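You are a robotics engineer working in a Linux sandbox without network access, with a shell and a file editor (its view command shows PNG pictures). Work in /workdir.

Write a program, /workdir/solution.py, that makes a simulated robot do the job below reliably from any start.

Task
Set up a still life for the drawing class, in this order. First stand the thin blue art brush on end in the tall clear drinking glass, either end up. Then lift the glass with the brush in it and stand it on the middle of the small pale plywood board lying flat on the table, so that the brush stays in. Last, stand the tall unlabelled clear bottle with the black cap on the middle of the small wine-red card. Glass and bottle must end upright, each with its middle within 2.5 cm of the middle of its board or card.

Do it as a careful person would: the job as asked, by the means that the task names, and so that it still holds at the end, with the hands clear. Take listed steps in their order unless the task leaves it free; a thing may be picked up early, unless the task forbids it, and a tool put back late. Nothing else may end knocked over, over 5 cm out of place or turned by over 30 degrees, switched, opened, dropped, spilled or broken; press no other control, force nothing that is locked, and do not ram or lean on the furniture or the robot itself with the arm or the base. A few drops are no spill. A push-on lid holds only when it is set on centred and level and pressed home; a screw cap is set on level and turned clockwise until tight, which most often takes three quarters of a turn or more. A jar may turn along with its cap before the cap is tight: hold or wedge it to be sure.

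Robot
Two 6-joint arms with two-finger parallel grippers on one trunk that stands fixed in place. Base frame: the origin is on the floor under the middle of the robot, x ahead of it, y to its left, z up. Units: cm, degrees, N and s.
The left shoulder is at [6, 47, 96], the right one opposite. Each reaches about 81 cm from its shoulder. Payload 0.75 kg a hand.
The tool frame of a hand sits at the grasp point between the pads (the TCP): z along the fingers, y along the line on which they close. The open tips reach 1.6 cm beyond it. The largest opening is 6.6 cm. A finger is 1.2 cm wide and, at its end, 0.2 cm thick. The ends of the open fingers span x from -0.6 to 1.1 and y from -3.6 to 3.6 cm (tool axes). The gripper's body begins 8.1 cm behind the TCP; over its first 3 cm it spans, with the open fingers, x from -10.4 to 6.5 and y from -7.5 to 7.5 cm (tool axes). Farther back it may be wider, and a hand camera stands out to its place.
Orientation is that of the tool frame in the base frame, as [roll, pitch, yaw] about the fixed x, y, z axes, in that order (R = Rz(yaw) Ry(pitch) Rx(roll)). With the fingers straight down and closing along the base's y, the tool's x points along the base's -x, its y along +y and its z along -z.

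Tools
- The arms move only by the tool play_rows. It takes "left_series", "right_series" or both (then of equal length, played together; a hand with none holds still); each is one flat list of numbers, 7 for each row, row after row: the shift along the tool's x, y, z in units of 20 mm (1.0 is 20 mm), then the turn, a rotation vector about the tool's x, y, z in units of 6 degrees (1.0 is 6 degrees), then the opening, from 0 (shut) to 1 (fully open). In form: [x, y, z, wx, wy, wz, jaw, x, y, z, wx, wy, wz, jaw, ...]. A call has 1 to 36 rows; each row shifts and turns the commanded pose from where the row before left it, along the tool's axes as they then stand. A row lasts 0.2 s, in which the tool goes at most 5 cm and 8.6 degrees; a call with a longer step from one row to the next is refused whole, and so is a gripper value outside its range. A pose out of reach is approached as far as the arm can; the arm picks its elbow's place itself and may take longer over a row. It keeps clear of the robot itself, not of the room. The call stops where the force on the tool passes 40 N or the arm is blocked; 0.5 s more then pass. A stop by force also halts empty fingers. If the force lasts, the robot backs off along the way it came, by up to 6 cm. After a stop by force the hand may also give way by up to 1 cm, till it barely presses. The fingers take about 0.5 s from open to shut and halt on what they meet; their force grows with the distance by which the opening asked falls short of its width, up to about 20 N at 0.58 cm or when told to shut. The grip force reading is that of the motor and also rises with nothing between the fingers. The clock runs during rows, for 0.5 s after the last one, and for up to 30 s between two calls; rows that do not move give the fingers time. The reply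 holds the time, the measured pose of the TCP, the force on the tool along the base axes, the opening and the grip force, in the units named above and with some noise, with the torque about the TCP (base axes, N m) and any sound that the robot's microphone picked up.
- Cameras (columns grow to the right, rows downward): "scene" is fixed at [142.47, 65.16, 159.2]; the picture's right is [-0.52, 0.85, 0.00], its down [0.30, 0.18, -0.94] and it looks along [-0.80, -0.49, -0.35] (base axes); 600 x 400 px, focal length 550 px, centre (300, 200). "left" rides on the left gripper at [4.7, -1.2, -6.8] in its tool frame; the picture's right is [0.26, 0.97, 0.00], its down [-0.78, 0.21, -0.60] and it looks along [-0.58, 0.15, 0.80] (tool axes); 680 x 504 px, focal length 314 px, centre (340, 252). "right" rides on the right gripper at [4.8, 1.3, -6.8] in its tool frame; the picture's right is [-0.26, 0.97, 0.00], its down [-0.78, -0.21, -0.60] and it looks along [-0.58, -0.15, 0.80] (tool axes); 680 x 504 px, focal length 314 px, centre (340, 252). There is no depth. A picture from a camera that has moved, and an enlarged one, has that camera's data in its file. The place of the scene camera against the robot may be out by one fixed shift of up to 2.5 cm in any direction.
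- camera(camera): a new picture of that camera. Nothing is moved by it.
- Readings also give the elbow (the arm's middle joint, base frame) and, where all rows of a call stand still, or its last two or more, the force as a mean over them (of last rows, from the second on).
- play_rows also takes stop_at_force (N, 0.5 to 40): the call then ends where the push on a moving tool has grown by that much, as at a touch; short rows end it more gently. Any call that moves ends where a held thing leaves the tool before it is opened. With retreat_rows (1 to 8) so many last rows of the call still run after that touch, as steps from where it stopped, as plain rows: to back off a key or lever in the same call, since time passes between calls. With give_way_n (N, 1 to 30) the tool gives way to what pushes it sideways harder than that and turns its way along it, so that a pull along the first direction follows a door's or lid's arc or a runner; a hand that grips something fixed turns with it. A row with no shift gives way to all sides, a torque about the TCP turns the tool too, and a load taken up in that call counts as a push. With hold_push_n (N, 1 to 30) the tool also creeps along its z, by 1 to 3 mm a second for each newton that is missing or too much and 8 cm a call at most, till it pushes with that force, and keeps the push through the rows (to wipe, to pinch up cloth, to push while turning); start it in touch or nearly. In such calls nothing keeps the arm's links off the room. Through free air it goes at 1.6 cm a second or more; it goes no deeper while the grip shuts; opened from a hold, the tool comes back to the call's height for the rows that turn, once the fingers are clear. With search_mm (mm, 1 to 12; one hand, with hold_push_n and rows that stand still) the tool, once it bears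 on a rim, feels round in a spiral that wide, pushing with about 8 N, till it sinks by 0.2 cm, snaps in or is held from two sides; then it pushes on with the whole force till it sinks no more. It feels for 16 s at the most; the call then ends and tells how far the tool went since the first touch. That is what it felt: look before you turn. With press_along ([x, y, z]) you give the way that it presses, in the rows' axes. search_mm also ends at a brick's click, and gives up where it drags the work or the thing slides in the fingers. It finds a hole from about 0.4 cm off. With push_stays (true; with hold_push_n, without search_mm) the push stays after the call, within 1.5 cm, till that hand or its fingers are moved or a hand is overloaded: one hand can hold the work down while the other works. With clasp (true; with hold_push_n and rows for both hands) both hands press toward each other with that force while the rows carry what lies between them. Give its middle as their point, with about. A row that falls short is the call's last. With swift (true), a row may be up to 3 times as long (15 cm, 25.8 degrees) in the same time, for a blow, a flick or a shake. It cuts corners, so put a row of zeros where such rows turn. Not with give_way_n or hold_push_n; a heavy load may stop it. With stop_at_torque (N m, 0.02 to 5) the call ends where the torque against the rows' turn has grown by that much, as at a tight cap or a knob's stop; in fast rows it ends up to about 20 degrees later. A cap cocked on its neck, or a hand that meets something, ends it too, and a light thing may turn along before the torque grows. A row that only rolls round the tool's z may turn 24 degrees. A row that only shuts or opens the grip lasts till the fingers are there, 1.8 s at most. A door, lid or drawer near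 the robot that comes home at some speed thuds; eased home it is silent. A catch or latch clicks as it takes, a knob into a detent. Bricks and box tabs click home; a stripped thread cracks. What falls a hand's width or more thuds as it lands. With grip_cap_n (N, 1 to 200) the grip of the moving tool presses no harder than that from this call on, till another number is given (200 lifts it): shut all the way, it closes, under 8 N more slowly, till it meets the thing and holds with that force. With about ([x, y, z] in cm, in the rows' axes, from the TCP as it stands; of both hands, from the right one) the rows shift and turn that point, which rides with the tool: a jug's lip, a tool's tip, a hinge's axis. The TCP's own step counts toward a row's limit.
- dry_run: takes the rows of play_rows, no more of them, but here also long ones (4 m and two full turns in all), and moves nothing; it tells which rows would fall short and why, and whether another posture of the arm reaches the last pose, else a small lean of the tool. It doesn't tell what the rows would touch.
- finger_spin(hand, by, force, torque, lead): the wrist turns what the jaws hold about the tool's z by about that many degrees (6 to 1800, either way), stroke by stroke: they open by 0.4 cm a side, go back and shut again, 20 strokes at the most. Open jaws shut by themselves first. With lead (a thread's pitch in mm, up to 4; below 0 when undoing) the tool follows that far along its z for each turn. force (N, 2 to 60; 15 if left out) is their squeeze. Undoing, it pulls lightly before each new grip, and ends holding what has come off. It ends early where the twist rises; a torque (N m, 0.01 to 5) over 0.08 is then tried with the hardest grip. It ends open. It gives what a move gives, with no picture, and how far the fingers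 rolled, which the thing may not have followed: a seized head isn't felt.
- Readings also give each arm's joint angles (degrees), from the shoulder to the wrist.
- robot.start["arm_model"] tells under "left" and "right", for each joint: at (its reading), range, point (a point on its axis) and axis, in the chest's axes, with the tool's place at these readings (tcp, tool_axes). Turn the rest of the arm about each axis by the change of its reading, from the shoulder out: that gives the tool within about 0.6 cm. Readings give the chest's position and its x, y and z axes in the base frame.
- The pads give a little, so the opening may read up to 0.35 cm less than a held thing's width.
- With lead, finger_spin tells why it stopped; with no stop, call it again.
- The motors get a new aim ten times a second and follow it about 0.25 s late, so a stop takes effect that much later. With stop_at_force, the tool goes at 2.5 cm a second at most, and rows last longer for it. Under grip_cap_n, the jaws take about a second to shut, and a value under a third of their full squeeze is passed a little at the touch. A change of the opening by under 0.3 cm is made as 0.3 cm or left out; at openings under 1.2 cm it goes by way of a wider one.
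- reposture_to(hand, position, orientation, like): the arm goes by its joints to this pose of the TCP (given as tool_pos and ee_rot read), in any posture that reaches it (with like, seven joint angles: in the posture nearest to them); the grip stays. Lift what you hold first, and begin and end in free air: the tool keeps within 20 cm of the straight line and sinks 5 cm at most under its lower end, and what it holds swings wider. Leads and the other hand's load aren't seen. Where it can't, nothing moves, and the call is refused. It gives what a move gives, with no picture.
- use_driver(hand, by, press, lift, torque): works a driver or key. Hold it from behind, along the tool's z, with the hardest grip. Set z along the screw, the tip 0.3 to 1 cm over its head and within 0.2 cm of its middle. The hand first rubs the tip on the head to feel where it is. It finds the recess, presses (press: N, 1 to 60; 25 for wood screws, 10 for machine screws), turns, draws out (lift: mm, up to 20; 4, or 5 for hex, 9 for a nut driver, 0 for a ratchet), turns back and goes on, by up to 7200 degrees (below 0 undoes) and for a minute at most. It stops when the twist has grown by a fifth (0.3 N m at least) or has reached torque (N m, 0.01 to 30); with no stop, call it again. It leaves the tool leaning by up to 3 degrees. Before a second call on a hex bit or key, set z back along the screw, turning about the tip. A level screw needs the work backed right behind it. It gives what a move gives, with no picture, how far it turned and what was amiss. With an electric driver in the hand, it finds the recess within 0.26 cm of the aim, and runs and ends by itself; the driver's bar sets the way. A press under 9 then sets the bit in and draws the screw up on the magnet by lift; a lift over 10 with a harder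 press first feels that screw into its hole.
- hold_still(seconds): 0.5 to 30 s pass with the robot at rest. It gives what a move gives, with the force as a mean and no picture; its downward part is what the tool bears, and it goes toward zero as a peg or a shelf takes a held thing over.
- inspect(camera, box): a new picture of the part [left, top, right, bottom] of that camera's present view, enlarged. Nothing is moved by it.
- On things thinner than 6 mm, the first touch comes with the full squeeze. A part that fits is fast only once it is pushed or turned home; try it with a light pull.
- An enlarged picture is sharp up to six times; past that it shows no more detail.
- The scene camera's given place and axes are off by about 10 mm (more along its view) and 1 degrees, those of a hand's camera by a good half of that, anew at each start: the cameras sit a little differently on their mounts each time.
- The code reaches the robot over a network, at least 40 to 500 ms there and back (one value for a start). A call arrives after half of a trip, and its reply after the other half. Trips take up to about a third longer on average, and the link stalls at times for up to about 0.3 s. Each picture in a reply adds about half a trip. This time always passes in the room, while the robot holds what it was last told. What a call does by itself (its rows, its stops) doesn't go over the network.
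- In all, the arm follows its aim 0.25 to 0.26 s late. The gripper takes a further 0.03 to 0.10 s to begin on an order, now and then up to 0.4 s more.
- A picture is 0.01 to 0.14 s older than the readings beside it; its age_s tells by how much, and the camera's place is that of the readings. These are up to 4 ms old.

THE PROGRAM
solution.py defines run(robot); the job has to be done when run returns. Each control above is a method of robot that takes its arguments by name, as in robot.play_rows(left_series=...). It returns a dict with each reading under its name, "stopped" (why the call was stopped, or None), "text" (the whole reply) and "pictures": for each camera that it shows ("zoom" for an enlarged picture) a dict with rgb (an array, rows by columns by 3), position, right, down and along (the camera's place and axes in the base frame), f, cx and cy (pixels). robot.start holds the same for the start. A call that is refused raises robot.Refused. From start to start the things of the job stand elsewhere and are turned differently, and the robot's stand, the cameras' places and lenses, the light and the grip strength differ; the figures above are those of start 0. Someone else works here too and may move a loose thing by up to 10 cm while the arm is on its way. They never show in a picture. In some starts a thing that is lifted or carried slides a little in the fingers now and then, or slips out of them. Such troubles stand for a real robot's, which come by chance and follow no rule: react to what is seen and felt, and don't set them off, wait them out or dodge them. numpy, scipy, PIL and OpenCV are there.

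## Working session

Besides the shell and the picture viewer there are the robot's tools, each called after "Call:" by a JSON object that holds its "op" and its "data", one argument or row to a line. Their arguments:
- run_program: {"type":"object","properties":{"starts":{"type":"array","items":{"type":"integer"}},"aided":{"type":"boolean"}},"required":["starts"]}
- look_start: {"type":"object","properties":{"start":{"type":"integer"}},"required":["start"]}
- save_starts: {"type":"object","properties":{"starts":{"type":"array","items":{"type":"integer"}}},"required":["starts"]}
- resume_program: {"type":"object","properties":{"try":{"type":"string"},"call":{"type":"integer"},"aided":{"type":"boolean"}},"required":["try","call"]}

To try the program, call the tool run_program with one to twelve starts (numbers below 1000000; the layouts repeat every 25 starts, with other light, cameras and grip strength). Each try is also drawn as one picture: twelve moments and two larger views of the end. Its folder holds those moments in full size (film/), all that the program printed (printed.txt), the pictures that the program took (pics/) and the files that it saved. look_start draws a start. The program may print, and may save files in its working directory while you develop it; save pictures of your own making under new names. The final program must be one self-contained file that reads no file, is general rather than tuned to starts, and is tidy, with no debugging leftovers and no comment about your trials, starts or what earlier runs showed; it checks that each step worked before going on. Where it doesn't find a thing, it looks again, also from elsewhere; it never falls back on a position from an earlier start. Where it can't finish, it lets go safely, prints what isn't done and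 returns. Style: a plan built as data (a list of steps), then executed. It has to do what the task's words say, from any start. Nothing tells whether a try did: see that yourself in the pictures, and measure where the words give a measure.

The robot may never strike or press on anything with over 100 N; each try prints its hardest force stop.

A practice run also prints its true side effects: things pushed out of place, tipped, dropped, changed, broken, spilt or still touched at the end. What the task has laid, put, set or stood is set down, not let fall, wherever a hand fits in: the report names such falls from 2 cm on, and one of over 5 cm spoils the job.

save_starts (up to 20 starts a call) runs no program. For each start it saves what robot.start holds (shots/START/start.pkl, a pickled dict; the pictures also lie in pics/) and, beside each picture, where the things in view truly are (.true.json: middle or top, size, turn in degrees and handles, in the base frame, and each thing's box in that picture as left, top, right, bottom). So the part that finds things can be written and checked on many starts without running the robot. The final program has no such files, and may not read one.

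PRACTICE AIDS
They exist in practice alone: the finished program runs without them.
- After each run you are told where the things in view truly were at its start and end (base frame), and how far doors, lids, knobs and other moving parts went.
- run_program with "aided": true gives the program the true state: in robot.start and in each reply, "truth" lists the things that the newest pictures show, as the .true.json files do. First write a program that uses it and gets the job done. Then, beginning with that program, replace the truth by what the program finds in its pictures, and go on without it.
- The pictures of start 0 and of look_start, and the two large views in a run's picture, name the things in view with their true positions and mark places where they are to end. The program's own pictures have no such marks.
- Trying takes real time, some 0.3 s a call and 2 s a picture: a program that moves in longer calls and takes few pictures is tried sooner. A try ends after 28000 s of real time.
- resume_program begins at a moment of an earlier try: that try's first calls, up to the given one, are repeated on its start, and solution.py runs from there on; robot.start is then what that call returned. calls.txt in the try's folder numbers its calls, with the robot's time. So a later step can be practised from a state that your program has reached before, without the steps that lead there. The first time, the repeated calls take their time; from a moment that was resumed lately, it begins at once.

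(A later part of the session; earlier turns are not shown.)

```bash
cd /workdir && cat src/1_head.py src/2_see.py
```

```text
"""Set up a still life: brush into the glass, glass onto the board, bottle onto the card.

The arms' readings are off by about a centimetre and a few degrees, so every fine move is steered
by pictures: a hand that grips watches the thing against its own fingertips, and the other hand
watches whatever is being put in or set down.  Units are cm and degrees, in the base frame.
"""
from contextlib import suppress
from copy import copy
from dataclasses import dataclass
from functools import partial
from itertools import chain, islice, product

import cv2
import numpy as np
from scipy.ndimage import distance_transform_edt, gaussian_filter, map_coordinates
from scipy.optimize import least_squares
from scipy.spatial import KDTree
from scipy.spatial.transform import Rotation

TABLE = 90.0                                # height of the table top
WORK_AREA = ((36.0, 80.0), (-60.0, 54.0))   # x and y range in which things are looked for
OPENING = 6.6                               # of the jaws, at most
UP = np.array([0.0, 0.0, 1.0])


class Trouble(Exception):
    """A step went wrong in a way that another attempt may put right."""


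# ---------------------------------------------------------------- geometry

def unit(v):
    return v / np.linalg.norm(v, axis=-1, keepdims=True)


def turn(axes, *angles):
    """Matrix of successive turns about the moving axes; the angles may be arrays."""
    return Rotation.from_euler(axes, np.stack(np.broadcast_arrays(*angles), -1), degrees=True).as_matrix()


def spin(vector):
    return Rotation.from_rotvec(vector, degrees=True).as_matrix()


def swing(start, end):
    """The smallest rotation that takes one unit vector to another."""
    normal = np.cross(start, end)
    size = np.linalg.norm(normal)
    return spin(normal / max(size, 1e-9) * np.degrees(np.arctan2(size, start @ end)))


def along(heading):
    return np.array([np.cos(np.radians(heading)), np.sin(np.radians(heading)), 0.0])


def bearing(v):
    return np.degrees(np.arctan2(v[1], v[0]))


def apart(a, b):
    """Distance over the table."""
    return float(np.hypot(a[0] - b[0], a[1] - b[1]))


def side_grip(heading, pitch):
    """Tool axes with level jaws and the camera on top, the fingers pitched below the horizontal."""
    return turn("ZYZ", heading, 90.0 + pitch, 180.0)


def lattice(*ranges):
    return np.array(list(product(*ranges)), float)


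def spread(reach, step):
    """Steps to either side of zero."""
    return np.arange(-int(reach / step), int(reach / step) + 1) * step


def compose(outer, inner):
    """A pose is a place and axes; the inner one is given in the outer one's frame."""
    return outer[0] + outer[1] @ inner[0], outer[1] @ inner[1]


def invert(pose):
    return -pose[1].T @ pose[0], pose[1].T


def shifted(pose, shift):
    return pose[0] + shift, pose[1]


# ---------------------------------------------------------------- pictures

def ramp(value, none, full):
    return np.clip((value - none) / (full - none), 0, 1)


def sample(image, pixels):
    return map_coordinates(image, [pixels[..., 1], pixels[..., 0]], order=1, cval=np.nan)


def finger_corners(width):
    """For each finger, its outline from the root's outer edge round the tip to the root's inner edge."""
    corners = np.array([[1.93, 2.48, -4], [0.74, 0.2, 1.6], [0.74, 0, 1.6], [-0.24, 0, 1.6], [-2.16, 0.5, -4]])
    return np.array([(corners + [0, width / 2, 0]) * [1, side, 1] for side in (1, -1)])


class Camera:
    """A pinhole at a given place with given axes (right, down, along)."""

    def __init__(self, picture, pose=None):
        self.eye, self.axes = pose or self.pose_of(picture)
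        self.focal, self.centre = picture["f"], np.array([picture["cx"], picture["cy"]]) - 0.5
        self.shape = np.shape(picture["rgb"])[:2]

    @staticmethod
    def pose_of(picture):
        axes = np.transpose([picture[key] for key in ("right", "down", "along")])
        return np.array(picture["position"], float), Rotation.from_matrix(axes).as_matrix()

    def project(self, points):
        local = (points - self.eye) @ self.axes
        return self.centre + self.focal * local[..., :2] / np.maximum(local[..., 2:], 1e-3)

    def covered(self, fingers):
        """The pixels that the fingers take up."""
        mask = np.zeros(self.shape, np.uint8)
        for corners in fingers:
            outline = self.project(corners)
            outline[[0, -1]] += 3 * (outline[[0, -1]] - outline[[1, -2]])
            cv2.fillPoly(mask, [outline.astype(np.int32)], 1)
        return cv2.dilate(mask, np.ones((7, 7), np.uint8)) > 0


class View(Camera):
    """A picture turned into maps of how much each pixel looks like each material."""

    def __init__(self, picture, pose=None, fingers=()):
        super().__init__(picture, pose)
        colour = np.log(np.asarray(picture["rgb"], np.float32) + 12)
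        self.hidden = self.covered(fingers)
        red, green, blue = np.moveaxis(colour - self.table_colour(colour), -1, 0)
        grey = (red + green + blue) / 3
        self.maps = {
            "shade": -grey / 0.2,
            "black": -grey / 0.7 * ramp(np.ptp([red - 0.06, green, blue - 0.04], axis=0), 0.35, 0.15),
            "wood": ramp(red - blue, 0.04, 0.26) * ramp(green - blue, 0.0, 0.08) * ramp(red, -0.6, -0.3),
            "wine": ramp(red - green, 0.12, 0.26) * ramp(blue - green, 0.0, 0.09),
            "blue": ramp(blue - (red + green) / 2, 0.05, 0.3) * ramp(green - red, -0.06, 0.0),
            "seam": self.seams(colour)}
        self.blurred = {}

    @staticmethod
    def seams(colour):
        """Edges of any colour and either sense, faint ones too: complex numbers at twice their normal's angle."""
        down, across = np.gradient(gaussian_filter(colour, (0.9, 0.9, 0)), axis=(0, 1))
        squares = (across + 1j * down) ** 2
        energy = gaussian_filter(np.abs(squares).sum(axis=2), 3)
        return squares.sum(axis=2) / (energy + 3 * np.percentile(energy, 25))

    def table_colour(self, colour):
        """The table's top gives the white balance and the brightness."""
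        pixels = self.project(lattice(np.arange(*WORK_AREA[0]), np.arange(*WORK_AREA[1]), [TABLE])).astype(int)
        column, row = pixels[np.all((pixels >= 0) & (pixels < self.shape[::-1]), axis=1)].T
        found = colour[row, column][~self.hidden[row, column]]
        found = found[(found[:, 1] > found[:, 0] - 0.02) & (found[:, 1] > 4.7)]
        return np.median(found, axis=0) if len(found) > 20 else np.log([218.0, 232.0, 222.0])

    def anchored(self, sighting, place):
        """This view with its camera turned and shifted so that the sighted thing stands upright at a place."""
        view = copy(self)
        view.eye, view.axes = self.eye + place - sighting.place, sighting.level @ self.axes
        return view

    def tint(self, name, blur):
        blur = 1.3 ** round(np.log(blur) / np.log(1.3))
        if (name, blur) not in self.blurred:
            self.blurred[name, blur] = np.where(self.hidden, np.nan, gaussian_filter(self.maps[name], blur))
        return self.blurred[name, blur]


def fit_lens(picture, brightest, mount, width):
    """A hand camera's real pose in the tool frame, from the dark fingertips, and the share of them that fits."""
    corners = finger_corners(width)
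    shares = [(0, np.linspace(0.45, 0.95, 10)), (2, np.linspace(0.2, 0.8, 5)), (3, np.linspace(0.05, 0.6, 10))]
    starts, ends, share = (np.concatenate(parts, axis=1) for parts in zip(*[
        (corners[:, [k] * len(t)], corners[:, [k + 1] * len(t)], t[None, :, None]) for k, t in shares]))
    points = (starts + share * (ends - starts)).reshape(-1, 3)

    def lens(change):
        return mount[0] + change[:3], spin(change[3:]) @ mount[1]

    def marks(change):
        return Camera(picture, lens(change)).project(points)

    nominal = Camera(picture, mount)
    normals = (unit(nominal.project(ends) - nominal.project(starts))[..., ::-1]
               * [[[-1, 1]], [[1, -1]]]).reshape(-1, 2)
    image = cv2.GaussianBlur(brightest, (0, 0), 0.8)

    def step(pixels, gap):
        return np.nan_to_num(sample(image, pixels + gap * normals) - sample(image, pixels - gap * normals))

    span = np.arange(-1.6, 1.61, 0.1)
    shifts = lattice(span, span, span[::4])
    pixels = nominal.project(points - shifts[:, None])
    change = np.r_[shifts[np.clip(step(pixels, 5), -40, 80).mean(axis=1).argmax()], 0, 0, 0]
    for reach in (10, 5, 2.5):
        offered = marks(change) + np.arange(-reach, reach + 0.1, 0.25)[:, None, None] * normals
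        steps = step(offered, 0.8)
        found, clear = offered[steps.argmax(axis=0), np.arange(len(points))], steps.max(axis=0) > 15
        change = least_squares(lambda c: np.r_[((marks(c) - found) * normals).sum(axis=1) * clear, c / 1.2],
                               change, loss="soft_l1").x
    fitting = clear & (np.abs(((marks(change) - found) * normals).sum(axis=1)) < 1)
    return lens(change), fitting.mean()


# ---------------------------------------------------------------- the things and their outlines

@dataclass(frozen=True)
class Stroke:
    """Marks along a part of a thing's outline, in the thing's frame, and how they show.

    An "edge" has the tint on its inner side and a "line" has it on neither side.  A glass's "rim" is
    a darker line, its far "lip" a darker step, and a "seam" is any change of colour, however faint.
    """
    points: np.ndarray
    heart: tuple            # a point inside this part
    kind: str = "seam"
    tint: str = "shade"
    breadth: float = 0.15
    trust: float = 1.0
    leads: bool = False     # searched for first


def arc(radius, height, start, end, count):
    return radius * np.array([along(angle) for angle in np.linspace(start, end, count)]) + height * UP


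def flanks(eye, top, bottom, count):
    """Both sides of a round wall between two (radius, height), as seen from the eye."""
    grazing = np.degrees(np.arccos(min(top[0] / np.hypot(*eye[:2]), 1)))
    return [np.linspace(*(radius * along(bearing(eye) + side * grazing) + height * UP
                          for radius, height in (top, bottom)), count) for side in (1, -1)]


def glass_outline(eye):
    """From the middle of the rim: the rim, the base and the walls."""
    near = bearing(eye)
    return [Stroke(arc(3.04, 0, near - 85, near + 85, 16), (0, 0, 0), "rim", breadth=0.25, leads=True),
            Stroke(arc(3.04, 0, near + 95, near + 265, 16), (0, 0, 0), "lip", breadth=0.17, leads=True),
            Stroke(arc(2.75, -14.9, near - 65, near + 65, 8), (0, 0, -13), trust=0.6),
            *(Stroke(wall, (0, 0, -7), trust=0.7) for wall in flanks(eye, (3.05, -1), (2.78, -13.5), 12))]


def bottle_outline(eye):
    """From the middle of the cap: the cap, the ink's surface, the base and the walls."""
    near, cap = bearing(eye), partial(Stroke, kind="edge", tint="black", breadth=0, leads=True)
    return [cap(arc(1.52, 0.74, near + 100, near + 260, 8), (0, 0, 0)),
            cap(arc(1.55, 0.75, near - 60, near + 60, 6), (0, 0, -3), trust=0.7),
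            cap(arc(1.58, -1.25, near - 75, near + 75, 8), (0, 0, 0), trust=0.7),
            *(cap(side, (0, 0, 0)) for side in flanks(eye, (1.57, 0.6), (1.57, -0.6), 6)),
            Stroke(arc(2.95, -20.0, near + 105, near + 255, 10), (0, 0, -20), trust=0.6),
            Stroke(arc(3.15, -22.2, near - 75, near + 75, 10), (0, 0, -21), trust=0.6),
            *(Stroke(wall, (0, 0, -10), trust=0.6)
              for wall in flanks(eye, (1.7, -3.2), (3.0, -7.1), 5) + flanks(eye, (3.15, -8.5), (3.15, -21), 8))]


def slab_outline(size, tint):
    """From the middle of the top; a side that faces the eye adds to the outline."""
    def outline(eye):
        corners = np.array([[1, 1, 0], [-1, 1, 0], [-1, -1, 0], [1, -1, 0], [1, 1, 0]]) * size / 2
        edges = [np.linspace(a + 0.1 * (b - a), b + 0.1 * (a - b), 8) for a, b in zip(corners, corners[1:])]
        edges = [edge - size[2] * UP * ((eye - edge.mean(axis=0)) @ edge.mean(axis=0) > 0) for edge in edges]
        return [*(Stroke(edge, (0, 0, 0), "edge", tint, 0, leads=True) for edge in edges),
                *(Stroke(edge, (0, 0, 0), trust=0.6) for edge in edges)]
    return outline


def brush_outline(eye):
    """From the middle of the blue handle, x toward the bristles."""
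    axis = np.array([1.0, 0.0, 0.0])
    across = unit(np.cross(axis, eye)) * np.linspace(-0.06, 0.06, 3)[:, None]
    return [Stroke(np.linspace(-7.3, 7.8, 16)[:, None] * axis, (0, 0, 0), "line", "blue", 0.7, leads=True),
            Stroke(np.linspace(11.8, 13.3, 5)[:, None] * axis, (0, 0, 0), "line", "wood", 0.6, 0.5),
            *(Stroke(end * axis + across, (0, 0, 0), "edge", "blue", 0, 0.6) for end in (-8.35, 8.35))]


@dataclass(frozen=True)
class Thing:
    name: str
    outline: callable
    height: float           # of the outline's origin above what the thing rests on
    grain: float            # step of the search
    enough: float           # the score from which it counts as seen wherever it is
    yaws: range = None      # none for a round thing


BRUSH_ENDS = (-8.35, 14.15)         # along its x
GLASS_FLOOR = 13.6                  # below the rim, inside
BOARD_SIZE, CARD_SIZE = np.array([16.0, 13.0, 1.8]), np.array([11.0, 13.0, 0.3])
BRUSH = Thing("brush", brush_outline, 0.45, 0.9, 0.68, range(0, 360, 8))
GLASS = Thing("glass", glass_outline, 15.0, 0.3, 0.58)
BOTTLE = Thing("bottle", bottle_outline, 22.3, 0.4, 0.53)
BOARD = Thing("board", slab_outline(BOARD_SIZE, "wood"), BOARD_SIZE[2], 1.5, 0.7, range(0, 180, 12))
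CARD = Thing("card", slab_outline(CARD_SIZE, "wine"), CARD_SIZE[2], 1.5, 0.68, range(0, 180, 12))
THINGS = [BOARD, CARD, GLASS, BOTTLE, BRUSH]
SLABS = {BOARD: BOARD_SIZE, CARD: CARD_SIZE}


def body(thing, pose):
    """Points on a thing that can be carried; those of the glass leave room for the brush in it."""
    if thing is BRUSH:
        return pose[0] + np.linspace(*BRUSH_ENDS, 10)[:, None] * pose[1][:, 0]
    rings = [(3.2, -14), (3.2, -7), (3.2, 0), (4.4, 8)] if thing is GLASS else [(3.2, -21), (3.2, -15), (3.2, -9)]
    return pose[0] + np.vstack([arc(*ring, 0, 315, 8) for ring in rings]) @ pose[1].T


def extent(thing, pose):
    """Points spread over a thing's outline."""
    marks = np.vstack([stroke.points for stroke in thing.outline(np.array([20.0, 20.0, 30.0]))])
    return pose[0] + marks[::len(marks) // 12] @ pose[1].T


@dataclass(frozen=True)
class Sighting:
    """A thing's pose as one camera has it, that camera's errors included."""
    pos: np.ndarray
    axes: np.ndarray
    eye: np.ndarray
    score: float

    @property
    def level(self):
        """The turn about the camera that stands the thing upright."""
        return swing(self.axes[:, 2], UP)

    @property
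    def place(self):
        return self.eye + self.level @ (self.pos - self.eye)

    def foot(self, thing, height):
        """Where the line of sight to the thing's foot meets the height that the foot is known to have."""
        ray = self.pos - thing.height * self.axes[:, 2] - self.eye
        return self.eye + ray * (height - self.eye[2]) / ray[2]


def respond(view, stroke, pos, axes, grain, shifts=np.zeros(1)):
    """How plainly each mark shows, for one pose or many, when shifted outward by these pixels."""
    def project(points):
        return view.project(pos[..., None, :] + points @ np.swapaxes(axes, -1, -2))

    pixels = project(stroke.points)
    normals = unit(np.gradient(pixels, axis=-2) + 1e-9)[..., ::-1] * [1, -1]
    normals *= np.copysign(1, ((pixels - project(np.array([stroke.heart]))) * normals).sum(axis=-1, keepdims=True))
    scale = view.focal / np.median(np.linalg.norm(pos + axes @ stroke.points.mean(axis=0) - view.eye, axis=-1))
    blur = max(0.6, 0.4 * scale * max(grain, 0.6 * stroke.breadth))
    gap = max(1.0 + blur, scale * (grain + stroke.breadth))

    def read(side, tint=stroke.tint):
        offered = pixels[..., None, :] + (shifts + side * gap)[:, None] * normals[..., None, :]
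        return sample(view.tint(tint, blur), offered)

    def seam(side):
        turned = read(side, "seam") * (normals[..., :1] - 1j * normals[..., 1:]) ** 2
        return (turned.real - np.abs(turned.imag)) * max(0.8, 0.4 * blur)

    if stroke.kind == "edge":
        shown = (read(-1) - read(1)) * 1.6
    elif stroke.kind == "line":
        shown = (read(0) - np.maximum(read(-1), read(1))) * 1.6
    elif stroke.kind == "rim":
        shown = 0.64 * (read(0) - np.maximum(read(-1), read(1))).clip(0, 0.7) + 0.6 * seam(0)
    elif stroke.kind == "lip":
        shown = 0.4 * (read(0) - read(-1)).clip(0, 1.1) + 0.6 * seam(0)
    else:
        shown = seam(0) - 0.5 * seam(1).clip(0)
    return pixels, normals, shown


def rate(view, strokes, pos, axes, grain, shifts=np.zeros(1), unseen=0.25):
    """The share of an outline that shows, for one pose or many; what is hidden counts for little."""
    parts = {}
    for stroke in strokes:
        shown = np.fmax.reduce(respond(view, stroke, pos, axes, grain, shifts)[2], axis=-1)
        parts.setdefault(stroke.leads, []).append(np.nan_to_num(np.sqrt(np.clip(shown, 0, 1)), nan=unseen))
    return np.prod([np.concatenate(part, axis=-1).mean(axis=-1) for part in parts.values()], axis=0) ** (1 / len(parts))


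def settle(views, thing, pose, grain, expected=None, leeway=(1, 1, 1, 2.5, 2.5, 5), pivot=None):
    """Draw an outline from a first pose onto what the views show.

    The leeway tells how far the thing may be shifted and turned from the expected pose.  It leans
    about the pivot: about the camera, as a rule, since a thing that seems to lean is due to that.
    """
    origin, upright = expected or pose
    lever = origin - (views[0].eye if pivot is None else pivot)

    def swept(change):
        return origin + np.cross(np.radians([change[3], change[4], 0]), lever)

    def posed(change):
        return swept(change) + change[:3], spin(change[3:]) @ upright

    def misfit(change):
        pos, axes = posed(change)
        offsets = np.concatenate([((view.project(pos + points @ axes.T) - found) * normals).sum(axis=1) * weight
                                  for view, points, found, normals, weight in matches])
        return np.r_[offsets / (1 + (3 * offsets / span) ** 2) ** 0.3, 2 * change / leeway]

    change = np.r_[0, 0, 0, Rotation.from_matrix(pose[1] @ upright.T).as_rotvec(degrees=True)]
    change[:3] = pose[0] - swept(change)
    for reach in np.geomspace(2 * grain, 0.2, 4):
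        pos, axes = posed(change)
        matches = []
        for view in views:
            span = max(1.5, reach * view.focal / np.linalg.norm(pos - view.eye))
            shifts = np.linspace(-span, span, 41)
            for stroke in thing.outline((view.eye - pos) @ axes):
                pixels, normals, shown = respond(view, stroke, pos, axes, 0.1 * reach, shifts)
                shown = np.nan_to_num(shown)
                best = (shown * (1 - 0.3 * (shifts / span) ** 2)).argmax(axis=1)
                weight = stroke.trust * ramp(shown.max(axis=1), 0.15, 0.7) * (best % 40 > 0)
                matches.append((view, stroke.points, pixels + shifts[best, None] * normals, normals, weight))
        change = least_squares(misfit, change, x_scale=leeway, max_nfev=12, ftol=1e-3).x
    pos, axes = posed(change)
    doubt = 0.02 * np.sum(np.maximum(np.abs(change / leeway) - 2, 0) ** 2)
    return Sighting(pos, axes, views[0].eye, min(standing_out(view, thing, pos, axes) for view in views) - doubt)


def standing_out(view, thing, pos, axes):
    """How well an outline shows, less a share of how well it would by chance right beside that place."""
    strokes = thing.outline((view.eye - pos) @ axes)
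    leading = [stroke for stroke in strokes if stroke.leads]
    near, aside = np.linspace(-1, 1, 3), max(5.0, 0.7 * view.focal / np.linalg.norm(pos - view.eye))
    chance = np.mean([rate(view, leading, pos, axes, 0.1, near + shift, 0.0) for shift in (-aside, aside)])
    return float(rate(view, strokes, pos, axes, 0.1, near) - 0.5 * chance)


def search(view, thing, near=None, within=4.0, lean=6, credit=0.1):
    """The best match for a thing near a place, or anywhere on the table; None if there is no good one.

    A match near the place may score less by the credit, the more the surer it is that the thing is there.
    """
    grain, is_round = thing.grain, thing.yaws is None
    if near is None:
        height, rises = TABLE + thing.height, [-2, 0, 2]
        spans = [np.arange(*span, grain) for span in WORK_AREA]
    else:
        grain *= np.clip(np.linalg.norm(view.eye - near) / 36, 0.55, 1)
        height, rises = near[2], spread(min(within, 2.6), 1.3 * grain)
        spans = [middle + spread(within, grain) for middle in near[:2]]
    places = lattice(*spans, height + np.array(rises if is_round else [0]))
    places = places[np.all(np.abs(view.project(places) - view.centre) < view.centre + 20, axis=1)
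                    & (np.linalg.norm(places - view.eye, axis=1) > (14 if near is None else 4))]
    if not len(places):
        return None
    if is_round:
        axes = turn("Z", bearing((view.eye - places).T))
        eye = np.median(np.einsum("ni,nij->nj", view.eye - places, axes), axis=0)
    else:
        axes = np.tile(turn("Z", np.array(thing.yaws)), (len(places), 1, 1))
        places, eye = np.repeat(places, len(thing.yaws), axis=0), 40 * UP
    scores = rate(view, [stroke for stroke in thing.outline(eye) if stroke.leads], places, axes, grain)
    pixels, beside = view.project(places), 2 * grain * view.focal / np.linalg.norm(places - view.eye, axis=1)
    leans = spin(lattice(*[spread(lean * is_round, 1)] * 2, [0]))
    sightings = []
    for _ in range(20 if near is None else 8):
        best = scores.argmax()
        place, upright = places[best], axes[best]
        scores[(axes[:, :, 0] @ upright[:, 0] > 0.9) & (np.linalg.norm(pixels - pixels[best], axis=1) < beside)] = -1
        fits = rate(view, thing.outline((view.eye - place) @ upright), np.tile(place, (len(leans), 1)),
                    leans @ upright, grain)
        sightings.append(settle([view], thing, (place, leans[fits.argmax()] @ upright), grain,
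                                (np.r_[place[:2], height], upright), (5, 5, 1, 0.4 * lean, 0.4 * lean, 15)))
    best = max(sightings, key=lambda sighting: sighting.score)
    return best if best.score > thing.enough - (0 if near is None else credit) else None


def pick_brush_pose(views, places, axes):
    """Of many poses of the brush off the table, the one that shows best in all views, drawn onto them."""
    scores = sum(rate(view, BRUSH.outline((view.eye - places[0]) @ axes[0]), places, axes, 0.5) for view in views)
    return max((settle(views, BRUSH, (places[k], axes[k]), 0.5, leeway=(1.5, 1.5, 1.5, 5, 5, 5), pivot=places[k])
                for k in np.argsort(scores)[-30::6]), key=lambda sighting: sighting.score)
```

```bash
cd /workdir && cat src/3_arm.py src/4_cell.py
```

```text
# ---------------------------------------------------------------- the arms

class Arm:
    """One arm: its kinematics, its camera, and moves that make up for the joints' friction."""

    LOW = np.array([-170.0, -90.0, 8.0, -165.0, 12.0, -165.0])     # keeps the wrist off its singularity
    HIGH = np.array([170.0, 64.0, 165.0, 165.0, 121.0, 165.0])
    SLACK = np.array([0.25, 0.9, 0.5, 0.3, 0.25, 0.3])             # how far each joint trails its aim
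    BODY = np.vstack([                                             # points on the gripper, tool frame
        lattice([-3, 3], np.linspace(-7.5, 7.5, 7), [-8.1, -10.5]),
        lattice([-6, -8.2, -10.4], [-2.4, 0, 2.4], [-10.3, -14.5]),
        lattice([6.6], [-2.4, 0, 2.4], [-6.5, -9]),
        lattice([-3, 3], [-3, 3], [-13, -16, -19, -22])])

    def __init__(self, robot, side):
        self.robot, self.side = robot, side
        model = robot.start["arm_model"][side]
        _, shoulder, _, elbow, _, wrist, _ = np.array(model["point"])
        self.shoulder = shoulder + robot.start["chest position"]
        self.links = [np.linalg.norm(v) for v in (elbow - shoulder, wrist - elbow, model["tcp"] - wrist)]
        self.bend = np.degrees(np.arctan2(elbow[0] - shoulder[0], elbow[2] - shoulder[2])) - model["at"][1]
        self.jaw = 1.0
        self.held = None                    # the thing between the fingers
        self.hold = None                    # its pose in the tool frame
        self.taken_at = None                # the tool's pose when it was gripped
        self.slipped = False                # it has left the fingers
        self.bias = np.zeros(6)             # aim less reading, friction apart
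        self.sense = np.zeros(6)            # the way that each joint last went
        self.read(robot.start)
        self.aim = self.home = self.joints
        picture = robot.start["pictures"][side]
        self.mount = compose(invert(self.pose), Camera.pose_of(picture))
        self.lens, self.lens_fit = self.mount, 0.7      # the camera's pose against the real fingers
        self.brightest = np.mean(picture["rgb"], axis=2)
        self.camera = Camera(picture, self.mount)
        self.window = distance_transform_edt(np.pad(~self.camera.covered(finger_corners(OPENING))[1:-1, 1:-1], 1))

    @property
    def pose(self):
        return self.pos, self.axes

    @property
    def carried(self):
        return compose(self.pose, self.hold)

    @property
    def load(self):
        return body(self.held, self.hold) if self.held else ()

    def read(self, reply):
        self.pos = np.array(reply[self.side + "_tool_pos"], float)
        self.axes = Rotation.from_euler("xyz", reply[self.side + "_ee_rot"], degrees=True).as_matrix()
        self.width = reply[self.side + "_grip_width"]
        self.joints = self.solve(self.pos, self.axes)

    def forward(self, joints):
        """Tool place, tool axes, elbow and wrist for one posture or for many."""
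        waist, shoulder, elbow, twist, tilt, roll = np.transpose(joints)
        upper = turn("ZY", waist, shoulder + self.bend)
        fore = turn("ZY", waist, shoulder + elbow)
        axes = fore @ turn("ZYZ", twist, tilt, roll)
        elbow_at = self.shoulder + self.links[0] * upper[..., 2]
        wrist_at = elbow_at + self.links[1] * fore[..., 2]
        return wrist_at + self.links[2] * axes[..., 2], axes, elbow_at, wrist_at

    def solve(self, pos, axes):
        """Joints for a pose, with no regard to their ranges."""
        upper, fore, hand = self.links
        wrist = pos - hand * axes[:, 2] - self.shoulder
        span = np.linalg.norm(wrist)
        lean = np.degrees(np.arccos(wrist[2] / span))
        cosines = (span ** 2 + np.array([1, -1]) * (upper ** 2 - fore ** 2)) / (2 * span * np.array([upper, fore]))
        back, ahead = np.degrees(np.arccos(np.clip(cosines, -1, 1)))
        rest = turn("ZY", bearing(wrist), lean + ahead).T @ axes
        return np.array([bearing(wrist), lean - back - self.bend, back + ahead + self.bend, bearing(rest[:, 2]),
                         np.degrees(np.arccos(np.clip(rest[2, 2], -1, 1))), bearing([-rest[2, 0], rest[2, 1]])])

    def reach(self, pos, axes, spare=0.0):
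        """Joints for a pose, or None unless the arm gets there with some centimetres and degrees to spare."""
        wrist = pos - self.links[2] * axes[:, 2] - self.shoulder
        if np.linalg.norm(wrist) > self.links[0] + self.links[1] - 0.3 - spare or np.hypot(*wrist[:2]) < 11 + spare:
            return None
        joints = self.solve(pos, axes)
        return joints if np.all((joints >= self.LOW + 3 * spare) & (joints <= self.HIGH - 3 * spare)) else None

    def line(self, *poses, spare=0.0):
        """Postures along the straight ways between poses, or None if the arm can't follow them."""
        path = [self.reach(*poses[0], spare) if spare else self.solve(*poses[0])]
        if path[0] is None:
            return None
        for start, end in zip(poses, poses[1:]):
            rotation = Rotation.from_matrix(end[1] @ start[1].T).as_rotvec(degrees=True)
            count = int(max(np.linalg.norm(end[0] - start[0]) / 2.5, np.linalg.norm(rotation) / 6)) + 1
            for share in np.arange(1, count + 1) / count:
                joints = self.reach(start[0] + share * (end[0] - start[0]), spin(share * rotation) @ start[1], spare)
                if joints is None or np.abs(joints - path[-1]).max() > 40:
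                    return None
                path.append(joints)

    def hull(self, postures, jaw=OPENING, load=()):
        """Points on the fingers, gripper, load and the forearm's underside, for each posture."""
        pos, axes, elbow, wrist = self.forward(np.atleast_2d(postures))
        fingers = [(x * wide, y * (jaw / 2 + thick), z) for x in (-1, 1) for y in (-1, 1)
                   for wide, thick, z in ((0.6, 0.1, 1.6), (1.4, 1.4, -1.5), (2.2, 2.8, -5.0))]
        points = np.vstack([self.BODY, fingers, *load])
        forearm = elbow[:, None] + (wrist - elbow)[:, None] * np.linspace(0, 0.9, 9)[:, None] - 3.5 * UP
        return np.concatenate([pos[:, None] + points @ axes.transpose(0, 2, 1), forearm], axis=1)

    def shows(self, postures, points):
        """For each posture, the share of some points that lie well inside the picture and clear of the fingers."""
        pos, axes, _, _ = self.forward(postures)
        room = sample(self.window, self.camera.project((points - pos[:, None]) @ axes))
        return ramp(np.nan_to_num(room), 0, 35).mean(axis=1)

    def play(self, rows):
        """Play rows of shift and turn with the present jaw order."""
        for first in range(0, len(rows), 36):
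            series = [float(value) for row in rows[first:first + 36] for value in (*row, self.jaw)]
            reply = self.robot.play_rows(**{self.side + "_series": series})
            self.read(reply)
            if reply["stopped"]:
                self.aim, self.sense = self.joints + self.bias, np.zeros(6)
                self.slipped = "left the tool" in reply["stopped"]
                raise Trouble(f"the {self.side} arm was stopped: {reply['stopped']}")

    def follow(self, path, speed=1.0, free=True):
        """Go through postures, easing in and out.  Off free air, what falls short is not made up for."""
        pos, axes, _, _ = self.forward(path)
        turns = np.degrees(Rotation.from_matrix(axes[:-1].transpose(0, 2, 1) @ axes[1:]).magnitude())
        effort = np.max([np.linalg.norm(np.diff(pos, axis=0), axis=1) / 3.6, turns / 6.0,
                         np.abs(np.diff(path, axis=0)).max(axis=1) / 10.0], axis=0)
        marks = np.r_[0, np.cumsum(effort + 1e-6)] / speed
        count = int(np.ceil(marks[-1])) + 2
        pace = np.minimum(np.minimum(np.arange(count) + 0.5, count - 0.5 - np.arange(count)) / 2, 1)
        stops = np.cumsum(pace) / pace.sum() * marks[-1]
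        steps = np.transpose([np.interp(stops, marks, joint) for joint in path.T])
        aims, turning_point = [self.aim], path[0]
        for step in steps:
            going = np.abs(step - turning_point) > 0.12
            self.sense = np.where(going, np.sign(step - turning_point), self.sense)
            turning_point = np.where(going, step, turning_point)
            aims.append(step + self.bias + self.sense * self.SLACK)
        self.aim = aims[-1]
        self.play(self.rows_through(np.array(aims)))
        if free:
            self.bias = self.bias + 0.7 * np.clip(path[-1] - self.joints, -3, 3)

    def rows_through(self, aims):
        pos, axes, _, _ = self.forward(aims)
        rows = []
        for k in range(len(aims) - 1):
            shift = axes[k].T @ (pos[k + 1] - pos[k])
            rotation = Rotation.from_matrix(axes[k].T @ axes[k + 1]).as_rotvec(degrees=True)
            parts = int(max(np.linalg.norm(shift) / 4.9, np.linalg.norm(rotation) / 8.4)) + 1
            rows += [np.r_[spin(rotation * part / parts).T @ shift / 2, rotation / 6] / parts for part in range(parts)]
        return rows

    def glide(self, pos, axes, speed=0.5, within=np.inf, free=True):
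        """Go straight to a pose, and nudge the tool until it reads that near."""
        for _ in range(4):
            path = self.line(self.pose, (pos, axes))
            if path is None:
                raise Trouble(f"the {self.side} arm can't get to {np.round(pos)}")
            self.follow(path, speed, free)
            if np.linalg.norm(self.pos - pos) < within:
                return

    def touch_down(self, pose, farthest, way=-UP):
        """Sink from a pose in short steps until the tool stays behind its aim."""
        aim, least = self.pose, np.inf
        for depth in np.arange(0.6, farthest, 0.3):
            path = self.line(aim, shifted(pose, depth * way))
            if path is None:
                break
            self.follow(path, 0.25, free=False)
            aim = shifted(pose, depth * way)
            lag = self.pos[2] - aim[0][2]
            least = min(least, lag)
            if lag > least + 0.5:
                return
        raise Trouble(f"the {self.side} hand felt nothing under it")

    def withdraw(self):
        """Draw the empty fingers straight back and then up, as far as the arm goes."""
        for way, lengths in ((-self.axes[:, 2], (4, 2)), (unit(0.3 * UP - self.axes[:, 2]), (6, 3)), (UP, (12, 8, 4))):
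            for length in lengths:
                path = self.line(self.pose, shifted(self.pose, length * way))
                if path is not None:
                    self.follow(path, 0.3)
                    break

    def set_jaw(self, width):
        self.jaw = width / OPENING
        self.play(np.zeros((4, 6)))

    def look(self):
        picture = self.robot.camera(camera=self.side)["pictures"][self.side]
        self.pos, self.axes = compose(Camera.pose_of(picture), invert(self.mount))
        self.joints = self.solve(*self.pose)
        if self.jaw == 1 and self.lens_fit < 0.95:
            self.brightest = np.maximum(self.brightest, np.mean(picture["rgb"], axis=2))
            lens, fit = fit_lens(picture, self.brightest, self.mount, self.width)
            if fit > self.lens_fit:
                self.lens, self.lens_fit = lens, fit
        return View(picture, compose(self.pose, self.lens), self.pos + finger_corners(self.width) @ self.axes.T)


# ---------------------------------------------------------------- the table as a whole

class Cell:
    """Both arms, where the things were last seen, safe ways between them, and places to look from."""

    MARGIN = 5.0            # kept from everything on long moves
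    CLUTTER = 79.0          # beyond this x stand the workshop's own things
    OVERVIEWS = [("right", (55, -24)), ("left", (61, 22)), ("right", (58, 6)), ("left", (54, -4)),
                 ("right", (56, -42)), ("left", (56, 38))]

    def __init__(self, robot):
        self.robot = robot
        self.arms = {side: Arm(robot, side) for side in ("right", "left")}
        self.poses = {}
        self.lean = None        # the way that the brush leans while it stands in the glass
        self.lost_at = None     # where the search for a missing thing begins

    def other(self, arm):
        return self.arms["left" if arm.side == "right" else "right"]

    def nearest_arms(self, place):
        return sorted(self.arms.values(), key=lambda arm: apart(arm.shoulder, place))

    def beyond(self, slab, place):
        """How far a place lies outside the outline of the board or the card; below zero, inside."""
        middle, axes = self.poses[slab]
        past = (np.abs((place - middle) @ axes) - SLABS[slab] / 2)[:2]
        return np.linalg.norm(past.clip(0)) + min(past.max(), 0)

    def rest(self, place):
        """The height of what a thing at this place rests on."""
        return TABLE + max([0] + [slab.height for slab in SLABS if slab in self.poses and self.beyond(slab, place) < 0])

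    def note(self, thing, sighting):
        rest = TABLE if thing in SLABS else self.rest(sighting.place)
        self.poses[thing] = np.r_[sighting.place[:2], rest + thing.height], spin(bearing(sighting.axes[:, 0]) * UP)

    def posts(self, skip=None):
        """Upright cylinders round the tall things, as the middle of the top and the radius."""
        tops = {thing: pose[0] for thing, pose in self.poses.items() if thing is not skip}
        posts = [(tops[thing] + rise * UP, 3.2) for thing, rise in ((GLASS, 0), (BOTTLE, 0.8)) if thing in tops]
        if GLASS in tops and self.lean is not None:
            posts.append((tops[GLASS] + 2 * self.lean + 8 * UP, 4.0))
        return posts

    def gaps(self, arm, hulls, skip=None):
        """For each hull, its least distance from the table, the clutter, the other arm and each post."""
        x, z = hulls[..., 0], hulls[..., 2]
        located = {*self.poses, *(each.held for each in self.arms.values())}
        ground = np.where(x < 30, TABLE + 7, TABLE if {GLASS, BOTTLE} <= located else TABLE + 23)
        if BOARD in self.poses:
            ground = ground + 2 * (np.linalg.norm(hulls - self.poses[BOARD][0], axis=-1) < 12)
        other = self.other(arm)
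        gaps = [z - ground, np.maximum(self.CLUTTER - x, z - TABLE - 32),
                KDTree(other.hull(other.joints, load=other.load)[0]).query(hulls)[0] - 6]
        for top, radius in self.posts(skip):
            beside, above = np.linalg.norm((hulls - top)[..., :2], axis=-1) - radius, z - top[2]
            gaps.append(np.hypot(beside.clip(0), above.clip(0)) + np.maximum(beside, above).clip(max=0))
        return np.min(gaps, axis=-1).T

    def route(self, arm, goal):
        """The shortest of some ways through the joints' space that keeps its distance; None if none does."""
        start, options = arm.joints, [[arm.joints, goal]]
        for back, fold in product((8, 16, 28, 42), (0, -0.7, 0.6)):
            lift = np.array([0, -back, fold * back, 0, 0, 0])
            options += [[start, (start + goal) / 2 + lift, goal], [start, start + lift, goal],
                        [start, goal + lift, goal], [start, start + lift, goal + lift, goal]]
        best, least = None, np.inf
        for stops in options:
            stops[1:-1] = [np.clip(stop, arm.LOW, arm.HIGH) for stop in stops[1:-1]]
            path = np.vstack([start] + [np.linspace(a, b, int(np.abs(b - a).max() / 4) + 2)[1:]
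                                        for a, b in zip(stops, stops[1:])])
            pos, _, _, wrist = arm.forward(path)
            steps = np.linalg.norm(np.diff(pos, axis=0), axis=1) + 0.15 * np.abs(np.diff(path, axis=0)).max(axis=1)
            if steps.sum() > least or np.linalg.norm((wrist - arm.shoulder)[:, :2], axis=1).min() < 6:
                continue
            gaps = self.gaps(arm, arm.hull(path, arm.jaw * OPENING, arm.load))
            tight = (self.MARGIN + 1 - gaps[1:]).clip(0).sum(axis=1)
            off_table = (WORK_AREA[0][0] + 10 - pos[1:, 0]).clip(0) * (arm.held is not None)
            cost = steps @ (1 + 0.5 * tight + 0.3 * off_table)
            if cost < least and np.all(gaps >= np.minimum(self.MARGIN, np.minimum(gaps[0], gaps[-1]) - 0.4)):
                best, least = path, cost
        return best

    def travel(self, arm, goal):
        """Go to a posture; the other arm makes way if it has to."""
        path, other = self.route(arm, goal), self.other(arm)
        way_home = self.route(other, other.home) if path is None and not other.held else None
        if way_home is not None:
            other.follow(way_home)
            path = self.route(arm, goal)
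        if path is None:
            raise Trouble(f"the {arm.side} arm has no clear way")
        arm.follow(path, 1.0 if arm.held is None else 0.7)

    def park(self, arm):
        if np.abs(arm.joints - arm.home).max() > 5:
            self.travel(arm, arm.home)

    def views(self, arm, points, distance, rise):
        """Take an arm to one new place after another from which it sees some points, and look."""
        middle, other = (points.min(axis=0) + points.max(axis=0)) / 2, self.other(arm)
        blinds = np.vstack([*other.hull(other.joints), *(top - np.arange(0, 21, 3)[:, None] * UP for top, _ in self.posts())])
        blinds = blinds[np.linalg.norm((blinds - middle)[:, :2], axis=1) > 5]
        between_fingers = [swing(unit([dip, 0, 1.8] - arm.mount[0] * [0, 1, 1]), UP) for dip in (-2.4, -3.8, -5.3)]
        options = []
        for aside, slope, roll in lattice(range(-60, 61, 10), range(25, 66, 10), (0, 180)):
            aimed = turn("ZYZ", bearing(middle - arm.shoulder) + aside, 90 + slope, roll)
            for far, axes in product((0.85, 1, 1.2, 1.45), aimed @ between_fingers):
                eye = middle - far * distance * aimed[:, 2]
                joints = arm.reach(eye - axes @ arm.mount[0], axes, spare=1)
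                if joints is not None:
                    options.append((joints, eye, abs(slope - rise) / 12 + 4 * abs(far - 1)))
        if not options:
            return
        postures, eyes, costs = (np.array(column) for column in zip(*options))
        lines = eyes[:, None] + np.linspace(0.1, 0.9, 12)[:, None, None, None] * (points - eyes[:, None])
        blocked = ramp(KDTree(blinds).query(lines, distance_upper_bound=5)[0].min(axis=0), 5, 2).mean(axis=1)
        costs += 8 * blocked + 10 * (1 - arm.shows(postures, points))
        sights = unit(middle - eyes)
        hulls = arm.hull(postures)
        while True:
            free = self.gaps(arm, hulls).min(axis=1)
            totals = np.where(free > self.MARGIN, costs + np.abs(postures - arm.joints).max(axis=1) / 200, np.inf)
            best = totals.argmin()
            if totals[best] == np.inf:
                return
            path = self.route(arm, postures[best])
            costs[best] = np.inf
            if path is not None:
                arm.follow(path)
                costs += 7 * ramp(sights @ sights[best], np.cos(np.radians(40)), np.cos(np.radians(15)))
                yield arm.look()

    def overviews(self, near=None):
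        """Views of one part of the table after another, beginning near a place."""
        spots = sorted(self.OVERVIEWS, key=lambda spot: 0 if near is None else apart(spot[1], near))
        around = lattice([-11, 0, 11], [-15, 0, 15], [0, 18])
        tours = [self.views(self.arms[side], [*spot, TABLE] + around, 48, 50) for side, spot in spots]
        for _ in range(2):
            for tour in tours:
                yield from islice(tour, 1)
            yield View(self.robot.camera(camera="scene")["pictures"]["scene"])

    def find(self, things):
        """Look all over the table for those of the things whose place isn't known, then closely at each."""
        views, unconfirmed = self.overviews(self.lost_at), [thing for thing in things if thing not in self.poses]
        while unconfirmed:
            view, levelled = next(views, None), False
            if view is None:
                raise Trouble("can't find the " + ", the ".join(t.name for t in things if t not in self.poses))
            for thing in unconfirmed:
                sighting = thing not in self.poses and search(view, thing)
                if sighting:
                    self.note(thing, sighting)
                    if not levelled:
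                        view, levelled = view.anchored(sighting, self.poses[thing][0]), True
            if all(thing in self.poses for thing in unconfirmed):
                unconfirmed = [thing for thing in unconfirmed if not self.confirm(thing)]

    def confirm(self, thing):
        """Note a thing's place anew from near by, or forget it if it doesn't show there."""
        place, points = self.poses[thing][0], extent(thing, self.poses[thing])
        tours = (self.views(arm, points, 32, 50) for arm in self.nearest_arms(place))
        for view in islice(chain.from_iterable(tours), 2):
            sighting = search(view, thing, place, 6)
            if sighting:
                self.note(thing, sighting)
                return True
        del self.poses[thing]
        return False

    def lose(self, thing):
        self.lost_at = self.poses.pop(thing, (self.lost_at,))[0]
        return Trouble(f"the {thing.name} isn't where it was")

    def anchor(self, view, thing):
        """A view set right by a thing that it shows, or None.  A thing seen far off its place was moved."""
        place = self.poses[thing][0]
        sightings = [search(view, thing, place, 6)]
        if not sightings[0] or sightings[0].score < thing.enough:
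            sightings.append(search(view, thing))
        sighting = max(filter(None, sightings), key=lambda found: found.score, default=None)
        if sighting and apart(sighting.place, place) > 4.5:
            self.note(thing, sighting)
        return sighting and view.anchored(sighting, self.poses[thing][0])

    def watch(self, arm, thing, points, distance, rise):
        """Views from one place after another, each set right by the thing."""
        for view in islice(self.views(arm, points, distance, rise), 5):
            view = self.anchor(view, thing)
            if view:
                yield view
```

```bash
cd /workdir && cat src/5_brush.py
```

```text
# ---------------------------------------------------------------- the brush into the glass

PINCH = np.array([0.25, 0.0, 1.1])      # where a thing pinched off the table lies in the tool frame
BRUSH_JAW = 2.6                         # opening with which the fingers come down round the brush
LEAN = 7.0                              # of the brush as it goes in, so that it settles away from the hand


@dataclass(frozen=True)
class BrushGrip:
    """A grip near one end of the brush, with the longer part along the tool's -x."""
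    end: int            # 1 if the bristles go in first, -1 if the handle does
    length: float       # of the longer part
    tilt: float         # of the fingers toward the longer part
    roll: float         # about the brush

    @property
    def tip(self):
        return BRUSH_ENDS[self.end > 0]

    def tool(self, brush):
        axes = turn("ZXY", bearing(self.end * brush[1][:, 0]), self.roll, 180 - self.tilt)
        return brush[0] + (self.tip - self.length * self.end) * brush[1][:, 0] - axes @ PINCH, axes

    def stations(self, brush):
        """The places from which the hand looks at the brush as it comes down."""
        pos, axes = self.tool(brush)
        return [(pos + axes @ way, axes) for way in ([2.5, 0, -13], [0, 0, -5.5], [0, 0, -2.2])]


def entry_poses(rim, heading, hold, grip):
    """Tool poses with the brush's tip over the rim, then on the floor of the glass, then drawn back."""
    ahead, down = along(heading), grip.end * hold[1][:, 0]
    axes = side_grip(heading, LEAN + np.degrees(np.arctan2(down[2], -down[0])))
    axes = swing(axes @ down, -unit(UP + np.tan(np.radians(LEAN)) * ahead)) @ axes
    tip = axes @ (hold[0] + grip.tip * hold[1][:, 0])
    over, inside = rim + 2.5 * UP + 0.2 * ahead - tip, rim - (GLASS_FLOOR - 0.4) * UP - 0.8 * ahead - tip
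    inside[2] = max(inside[2], rim[2] + 2.2)
    return [(over, axes), (inside, axes), (inside - 8 * ahead + 4 * UP, axes)]


def strain(arm, path):
    """How near a way comes to the arm's full stretch or to the end of a joint's range."""
    stretch = np.linalg.norm(arm.forward(path)[3] - arm.shoulder, axis=1).max()
    return ramp(stretch, 55, 60) + ramp(np.minimum(path - arm.LOW, arm.HIGH - path).min(), 18, 3)


def plan_entry(cell, arm, hold, grip):
    """The cost and heading of the best way to put the held brush into the glass."""
    rim, best = cell.poses[GLASS][0], (np.inf, None)
    for aside in range(-80, 81, 8):
        heading = bearing(rim - arm.shoulder) + aside
        path = arm.line(*entry_poses(rim, heading, hold, grip), spare=0.7)
        if path is not None:
            room = cell.gaps(arm, arm.hull(path), skip=GLASS).min()
            if room > 2:
                best = min(best, (strain(arm, path) + 2 * ramp(room, 7, 2) + abs(aside - 30) / 100, heading))
    return best


def plan_brush_grip(cell):
    """The arm and grip with most room, among those that can also put the brush into the glass."""
    brush = cell.poses[BRUSH]
    for arm in cell.nearest_arms(brush[0]):
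        cell.park(cell.other(arm))
        options = []
        for (end, length), tilt in product(((1, 16.6), (1, 20.0), (-1, 16.0), (-1, 17.8)), (-15, -5, 5, 15, 25, 35)):
            entry = None
            for roll in (0, -8, 8, -16, 16, -24, 24, -32, 32):
                grip = BrushGrip(end, length, tilt, roll)
                path = arm.line(*grip.stations(brush), shifted(grip.tool(brush), -0.7 * UP), spare=0.4)
                if path is None:
                    continue
                room = cell.gaps(arm, arm.hull(path, jaw=5))[:, 1:].min()
                entry = entry or plan_entry(cell, arm, compose(invert(grip.tool(brush)), brush), grip)
                if room > 0.8 and entry[1] is not None:
                    cost = strain(arm, path) + 6 * ramp(room, 5, 0.8) ** 2 + (roll / 14) ** 2 + abs(tilt - 12) / 40
                    cost += 0.2 * abs(length - 16.4)
                    options.append((cost + entry[0], grip))
        if options:
            return arm, min(options, key=lambda option: option[0])[1]
    raise Trouble("no hand can take the brush where it lies")


def take_brush(cell):
    """Pinch the brush off the table, steering by the hand's own camera."""
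    for _ in range(3):
        arm, grip = plan_brush_grip(cell)
        believed = cell.poses[BRUSH]
        cell.travel(arm, arm.solve(*grip.stations(believed)[0]))
        sighting = search(arm.look(), BRUSH, believed[0], 8)
        if not sighting:
            raise cell.lose(BRUSH)
        cell.note(BRUSH, sighting)
        brush = sighting.pos, cell.poses[BRUSH][1]
        path = arm.line(arm.pose, *grip.stations(brush)[1:], shifted(grip.tool(brush), -0.9 * UP))
        if (brush[1][:, 0] @ believed[1][:, 0] > 0.95 and path is not None
                and cell.gaps(arm, arm.hull(path, jaw=5))[:, 1:].min() > 0.8):
            break
    else:
        raise Trouble("found no steady way to the brush")
    for station, jaw, leeway in ((1, BRUSH_JAW, (0.6, 0.6, 0.5, 1, 1, 3)), (2, None, (0.3, 0.3, 0.2, 0.5, 0.5, 1))):
        arm.glide(*grip.stations(brush)[station], speed=0.35)
        sighting = settle([arm.look()], BRUSH, (sighting.pos, sighting.axes), 0.5, leeway=leeway)
        if sighting.score < 0.3:
            raise cell.lose(BRUSH)
        brush = sighting.pos, spin(bearing(sighting.axes[:, 0]) * UP)
        if jaw:
            arm.set_jaw(jaw)
    pos, axes = grip.tool(brush)
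    down = unit(axes[:, 1] * axes[2, 1] - UP)
    above = pos - 1.5 * down, axes
    arm.glide(*above, speed=0.25)
    arm.touch_down(above, 5.0, down)
    arm.set_jaw(1.5)
    arm.set_jaw(0)
    if not 0.15 < arm.width < 1.3:
        raise Trouble("the fingers missed the brush")
    arm.held, arm.hold = BRUSH, compose(invert(grip.tool(brush)), brush)
    arm.taken_at = arm.pose
    del cell.poses[BRUSH]
    arm.glide(*shifted(arm.pose, -6 * arm.axes[:, 2]), speed=0.3)
    return arm, grip


def sight_held_brush(cell, arm, grip):
    """The held brush's pose against the glass, from two places of the other hand."""
    rim, expected = cell.poses[GLASS][0], arm.carried
    points = np.vstack([extent(GLASS, cell.poses[GLASS]), body(BRUSH, expected)])
    pinch = arm.pos + arm.axes @ PINCH
    twists = spin(lattice(spread(4, 4), spread(28, 4), [0]) @ [np.cross(UP, arm.axes[:, 1]), arm.axes[:, 1], UP])
    shifts = lattice(*[spread(3.5, 0.7)] * 2, spread(2.4, 1.2))
    places = (pinch + twists @ (expected[0] - pinch) + shifts[:, None]).reshape(-1, 3)
    axes = np.tile(twists @ expected[1], (len(shifts), 1, 1))
    views = []
    for view in cell.watch(cell.other(arm), GLASS, points, 36, 38):
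        if apart(cell.poses[GLASS][0], rim) > 0:
            return None
        for earlier in views:
            if unit(view.eye - rim) @ unit(earlier.eye - rim) < 0.93:
                sighting = pick_brush_pose([view, earlier], places, axes)
                if sighting.score > 0.45:
                    return sighting.pos, sighting.axes
        views.append(view)
    raise Trouble("can't see the brush over the glass")


def put_brush_in_glass(cell):
    cell.find(THINGS)
    arm, grip = take_brush(cell)
    heading = None
    for _ in range(6):
        if heading is None:
            heading = plan_entry(cell, arm, arm.hold, grip)[1]
            if heading is None:
                raise Trouble("the brush can't be brought to the glass")
            cell.travel(arm, arm.solve(*entry_poses(cell.poses[GLASS][0], heading, arm.hold, grip)[0]))
        arm.glide(*entry_poses(cell.poses[GLASS][0], heading, arm.hold, grip)[0], speed=0.3, within=0.4)
        brush = sight_held_brush(cell, arm, grip)
        if brush is None:
            heading = None
            continue
        arm.hold = compose(invert(arm.pose), brush)
        over, inside, away = entry_poses(cell.poses[GLASS][0], heading, arm.hold, grip)
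        if arm.line(arm.pose, over, inside, away) is None:
            heading = None
        elif apart(body(BRUSH, brush)[-(grip.end > 0)], cell.poses[GLASS][0]) < 1.2:
            break
    else:
        raise Trouble("the brush won't line up with the glass")
    arm.glide(*over, speed=0.3, within=0.3)
    arm.glide(*inside, speed=0.3, free=False)
    arm.set_jaw(BRUSH_JAW)
    arm.held, cell.lean = None, along(heading)
    arm.glide(*away, speed=0.3)
    arm.set_jaw(OPENING)


def put_brush_back(cell, arm):
    """Lay the held brush down where it was taken."""
    tip = min(body(BRUSH, arm.carried), key=lambda point: point[2])
    if GLASS in cell.poses and apart(tip, cell.poses[GLASS][0]) < 5 and tip[2] < cell.poses[GLASS][0][2] + 1:
        arm.glide(*shifted(arm.pose, (cell.poses[GLASS][0][2] + 2 - tip[2]) * UP), speed=0.3)
    high, above = (shifted(arm.taken_at, -back * arm.taken_at[1][:, 2]) for back in (7, 2))
    cell.travel(arm, arm.solve(*high))
    arm.glide(*above, speed=0.3)
    arm.touch_down(above, 5.0)
    arm.set_jaw(BRUSH_JAW)
    arm.held, cell.lost_at = None, arm.pos


def brush_is_in_glass(cell):
    """Look from two sides for the brush leaning from the floor of the glass over its rim."""
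    if BRUSH in cell.poses:
        return False
    cell.find([GLASS])
    rim = cell.poses[GLASS][0]
    points = np.vstack([extent(GLASS, cell.poses[GLASS]), arc(4, 8, 0, 270, 4) + rim])
    ways, feet, ends = zip(*product(range(0, 360, 6), lattice(*[spread(2.1, 0.7)] * 2, [-GLASS_FLOOR]), (0, 1)))
    rising = unit(2.5 * np.array([along(way) for way in ways]) - feet)
    axis = rising * np.where(ends, -1, 1)[:, None]
    places = rim + feet - np.take(BRUSH_ENDS, ends)[:, None] * axis
    axes = np.stack([axis, unit(np.cross([1, 0, 0], axis)), np.cross(axis, unit(np.cross([1, 0, 0], axis)))], axis=2)
    views = []
    for view in islice(cell.watch(cell.nearest_arms(rim)[0], GLASS, points, 32, 40), 3):
        for earlier in views:
            sighting = pick_brush_pose([view, earlier], places, axes)
            if sighting.score > 0.45:
                top = max(body(BRUSH, (sighting.pos, sighting.axes)), key=lambda point: point[2])
                cell.lean = along(bearing(top - rim))
                return True
        views.append(view)
    cell.lean = None
    return False
```

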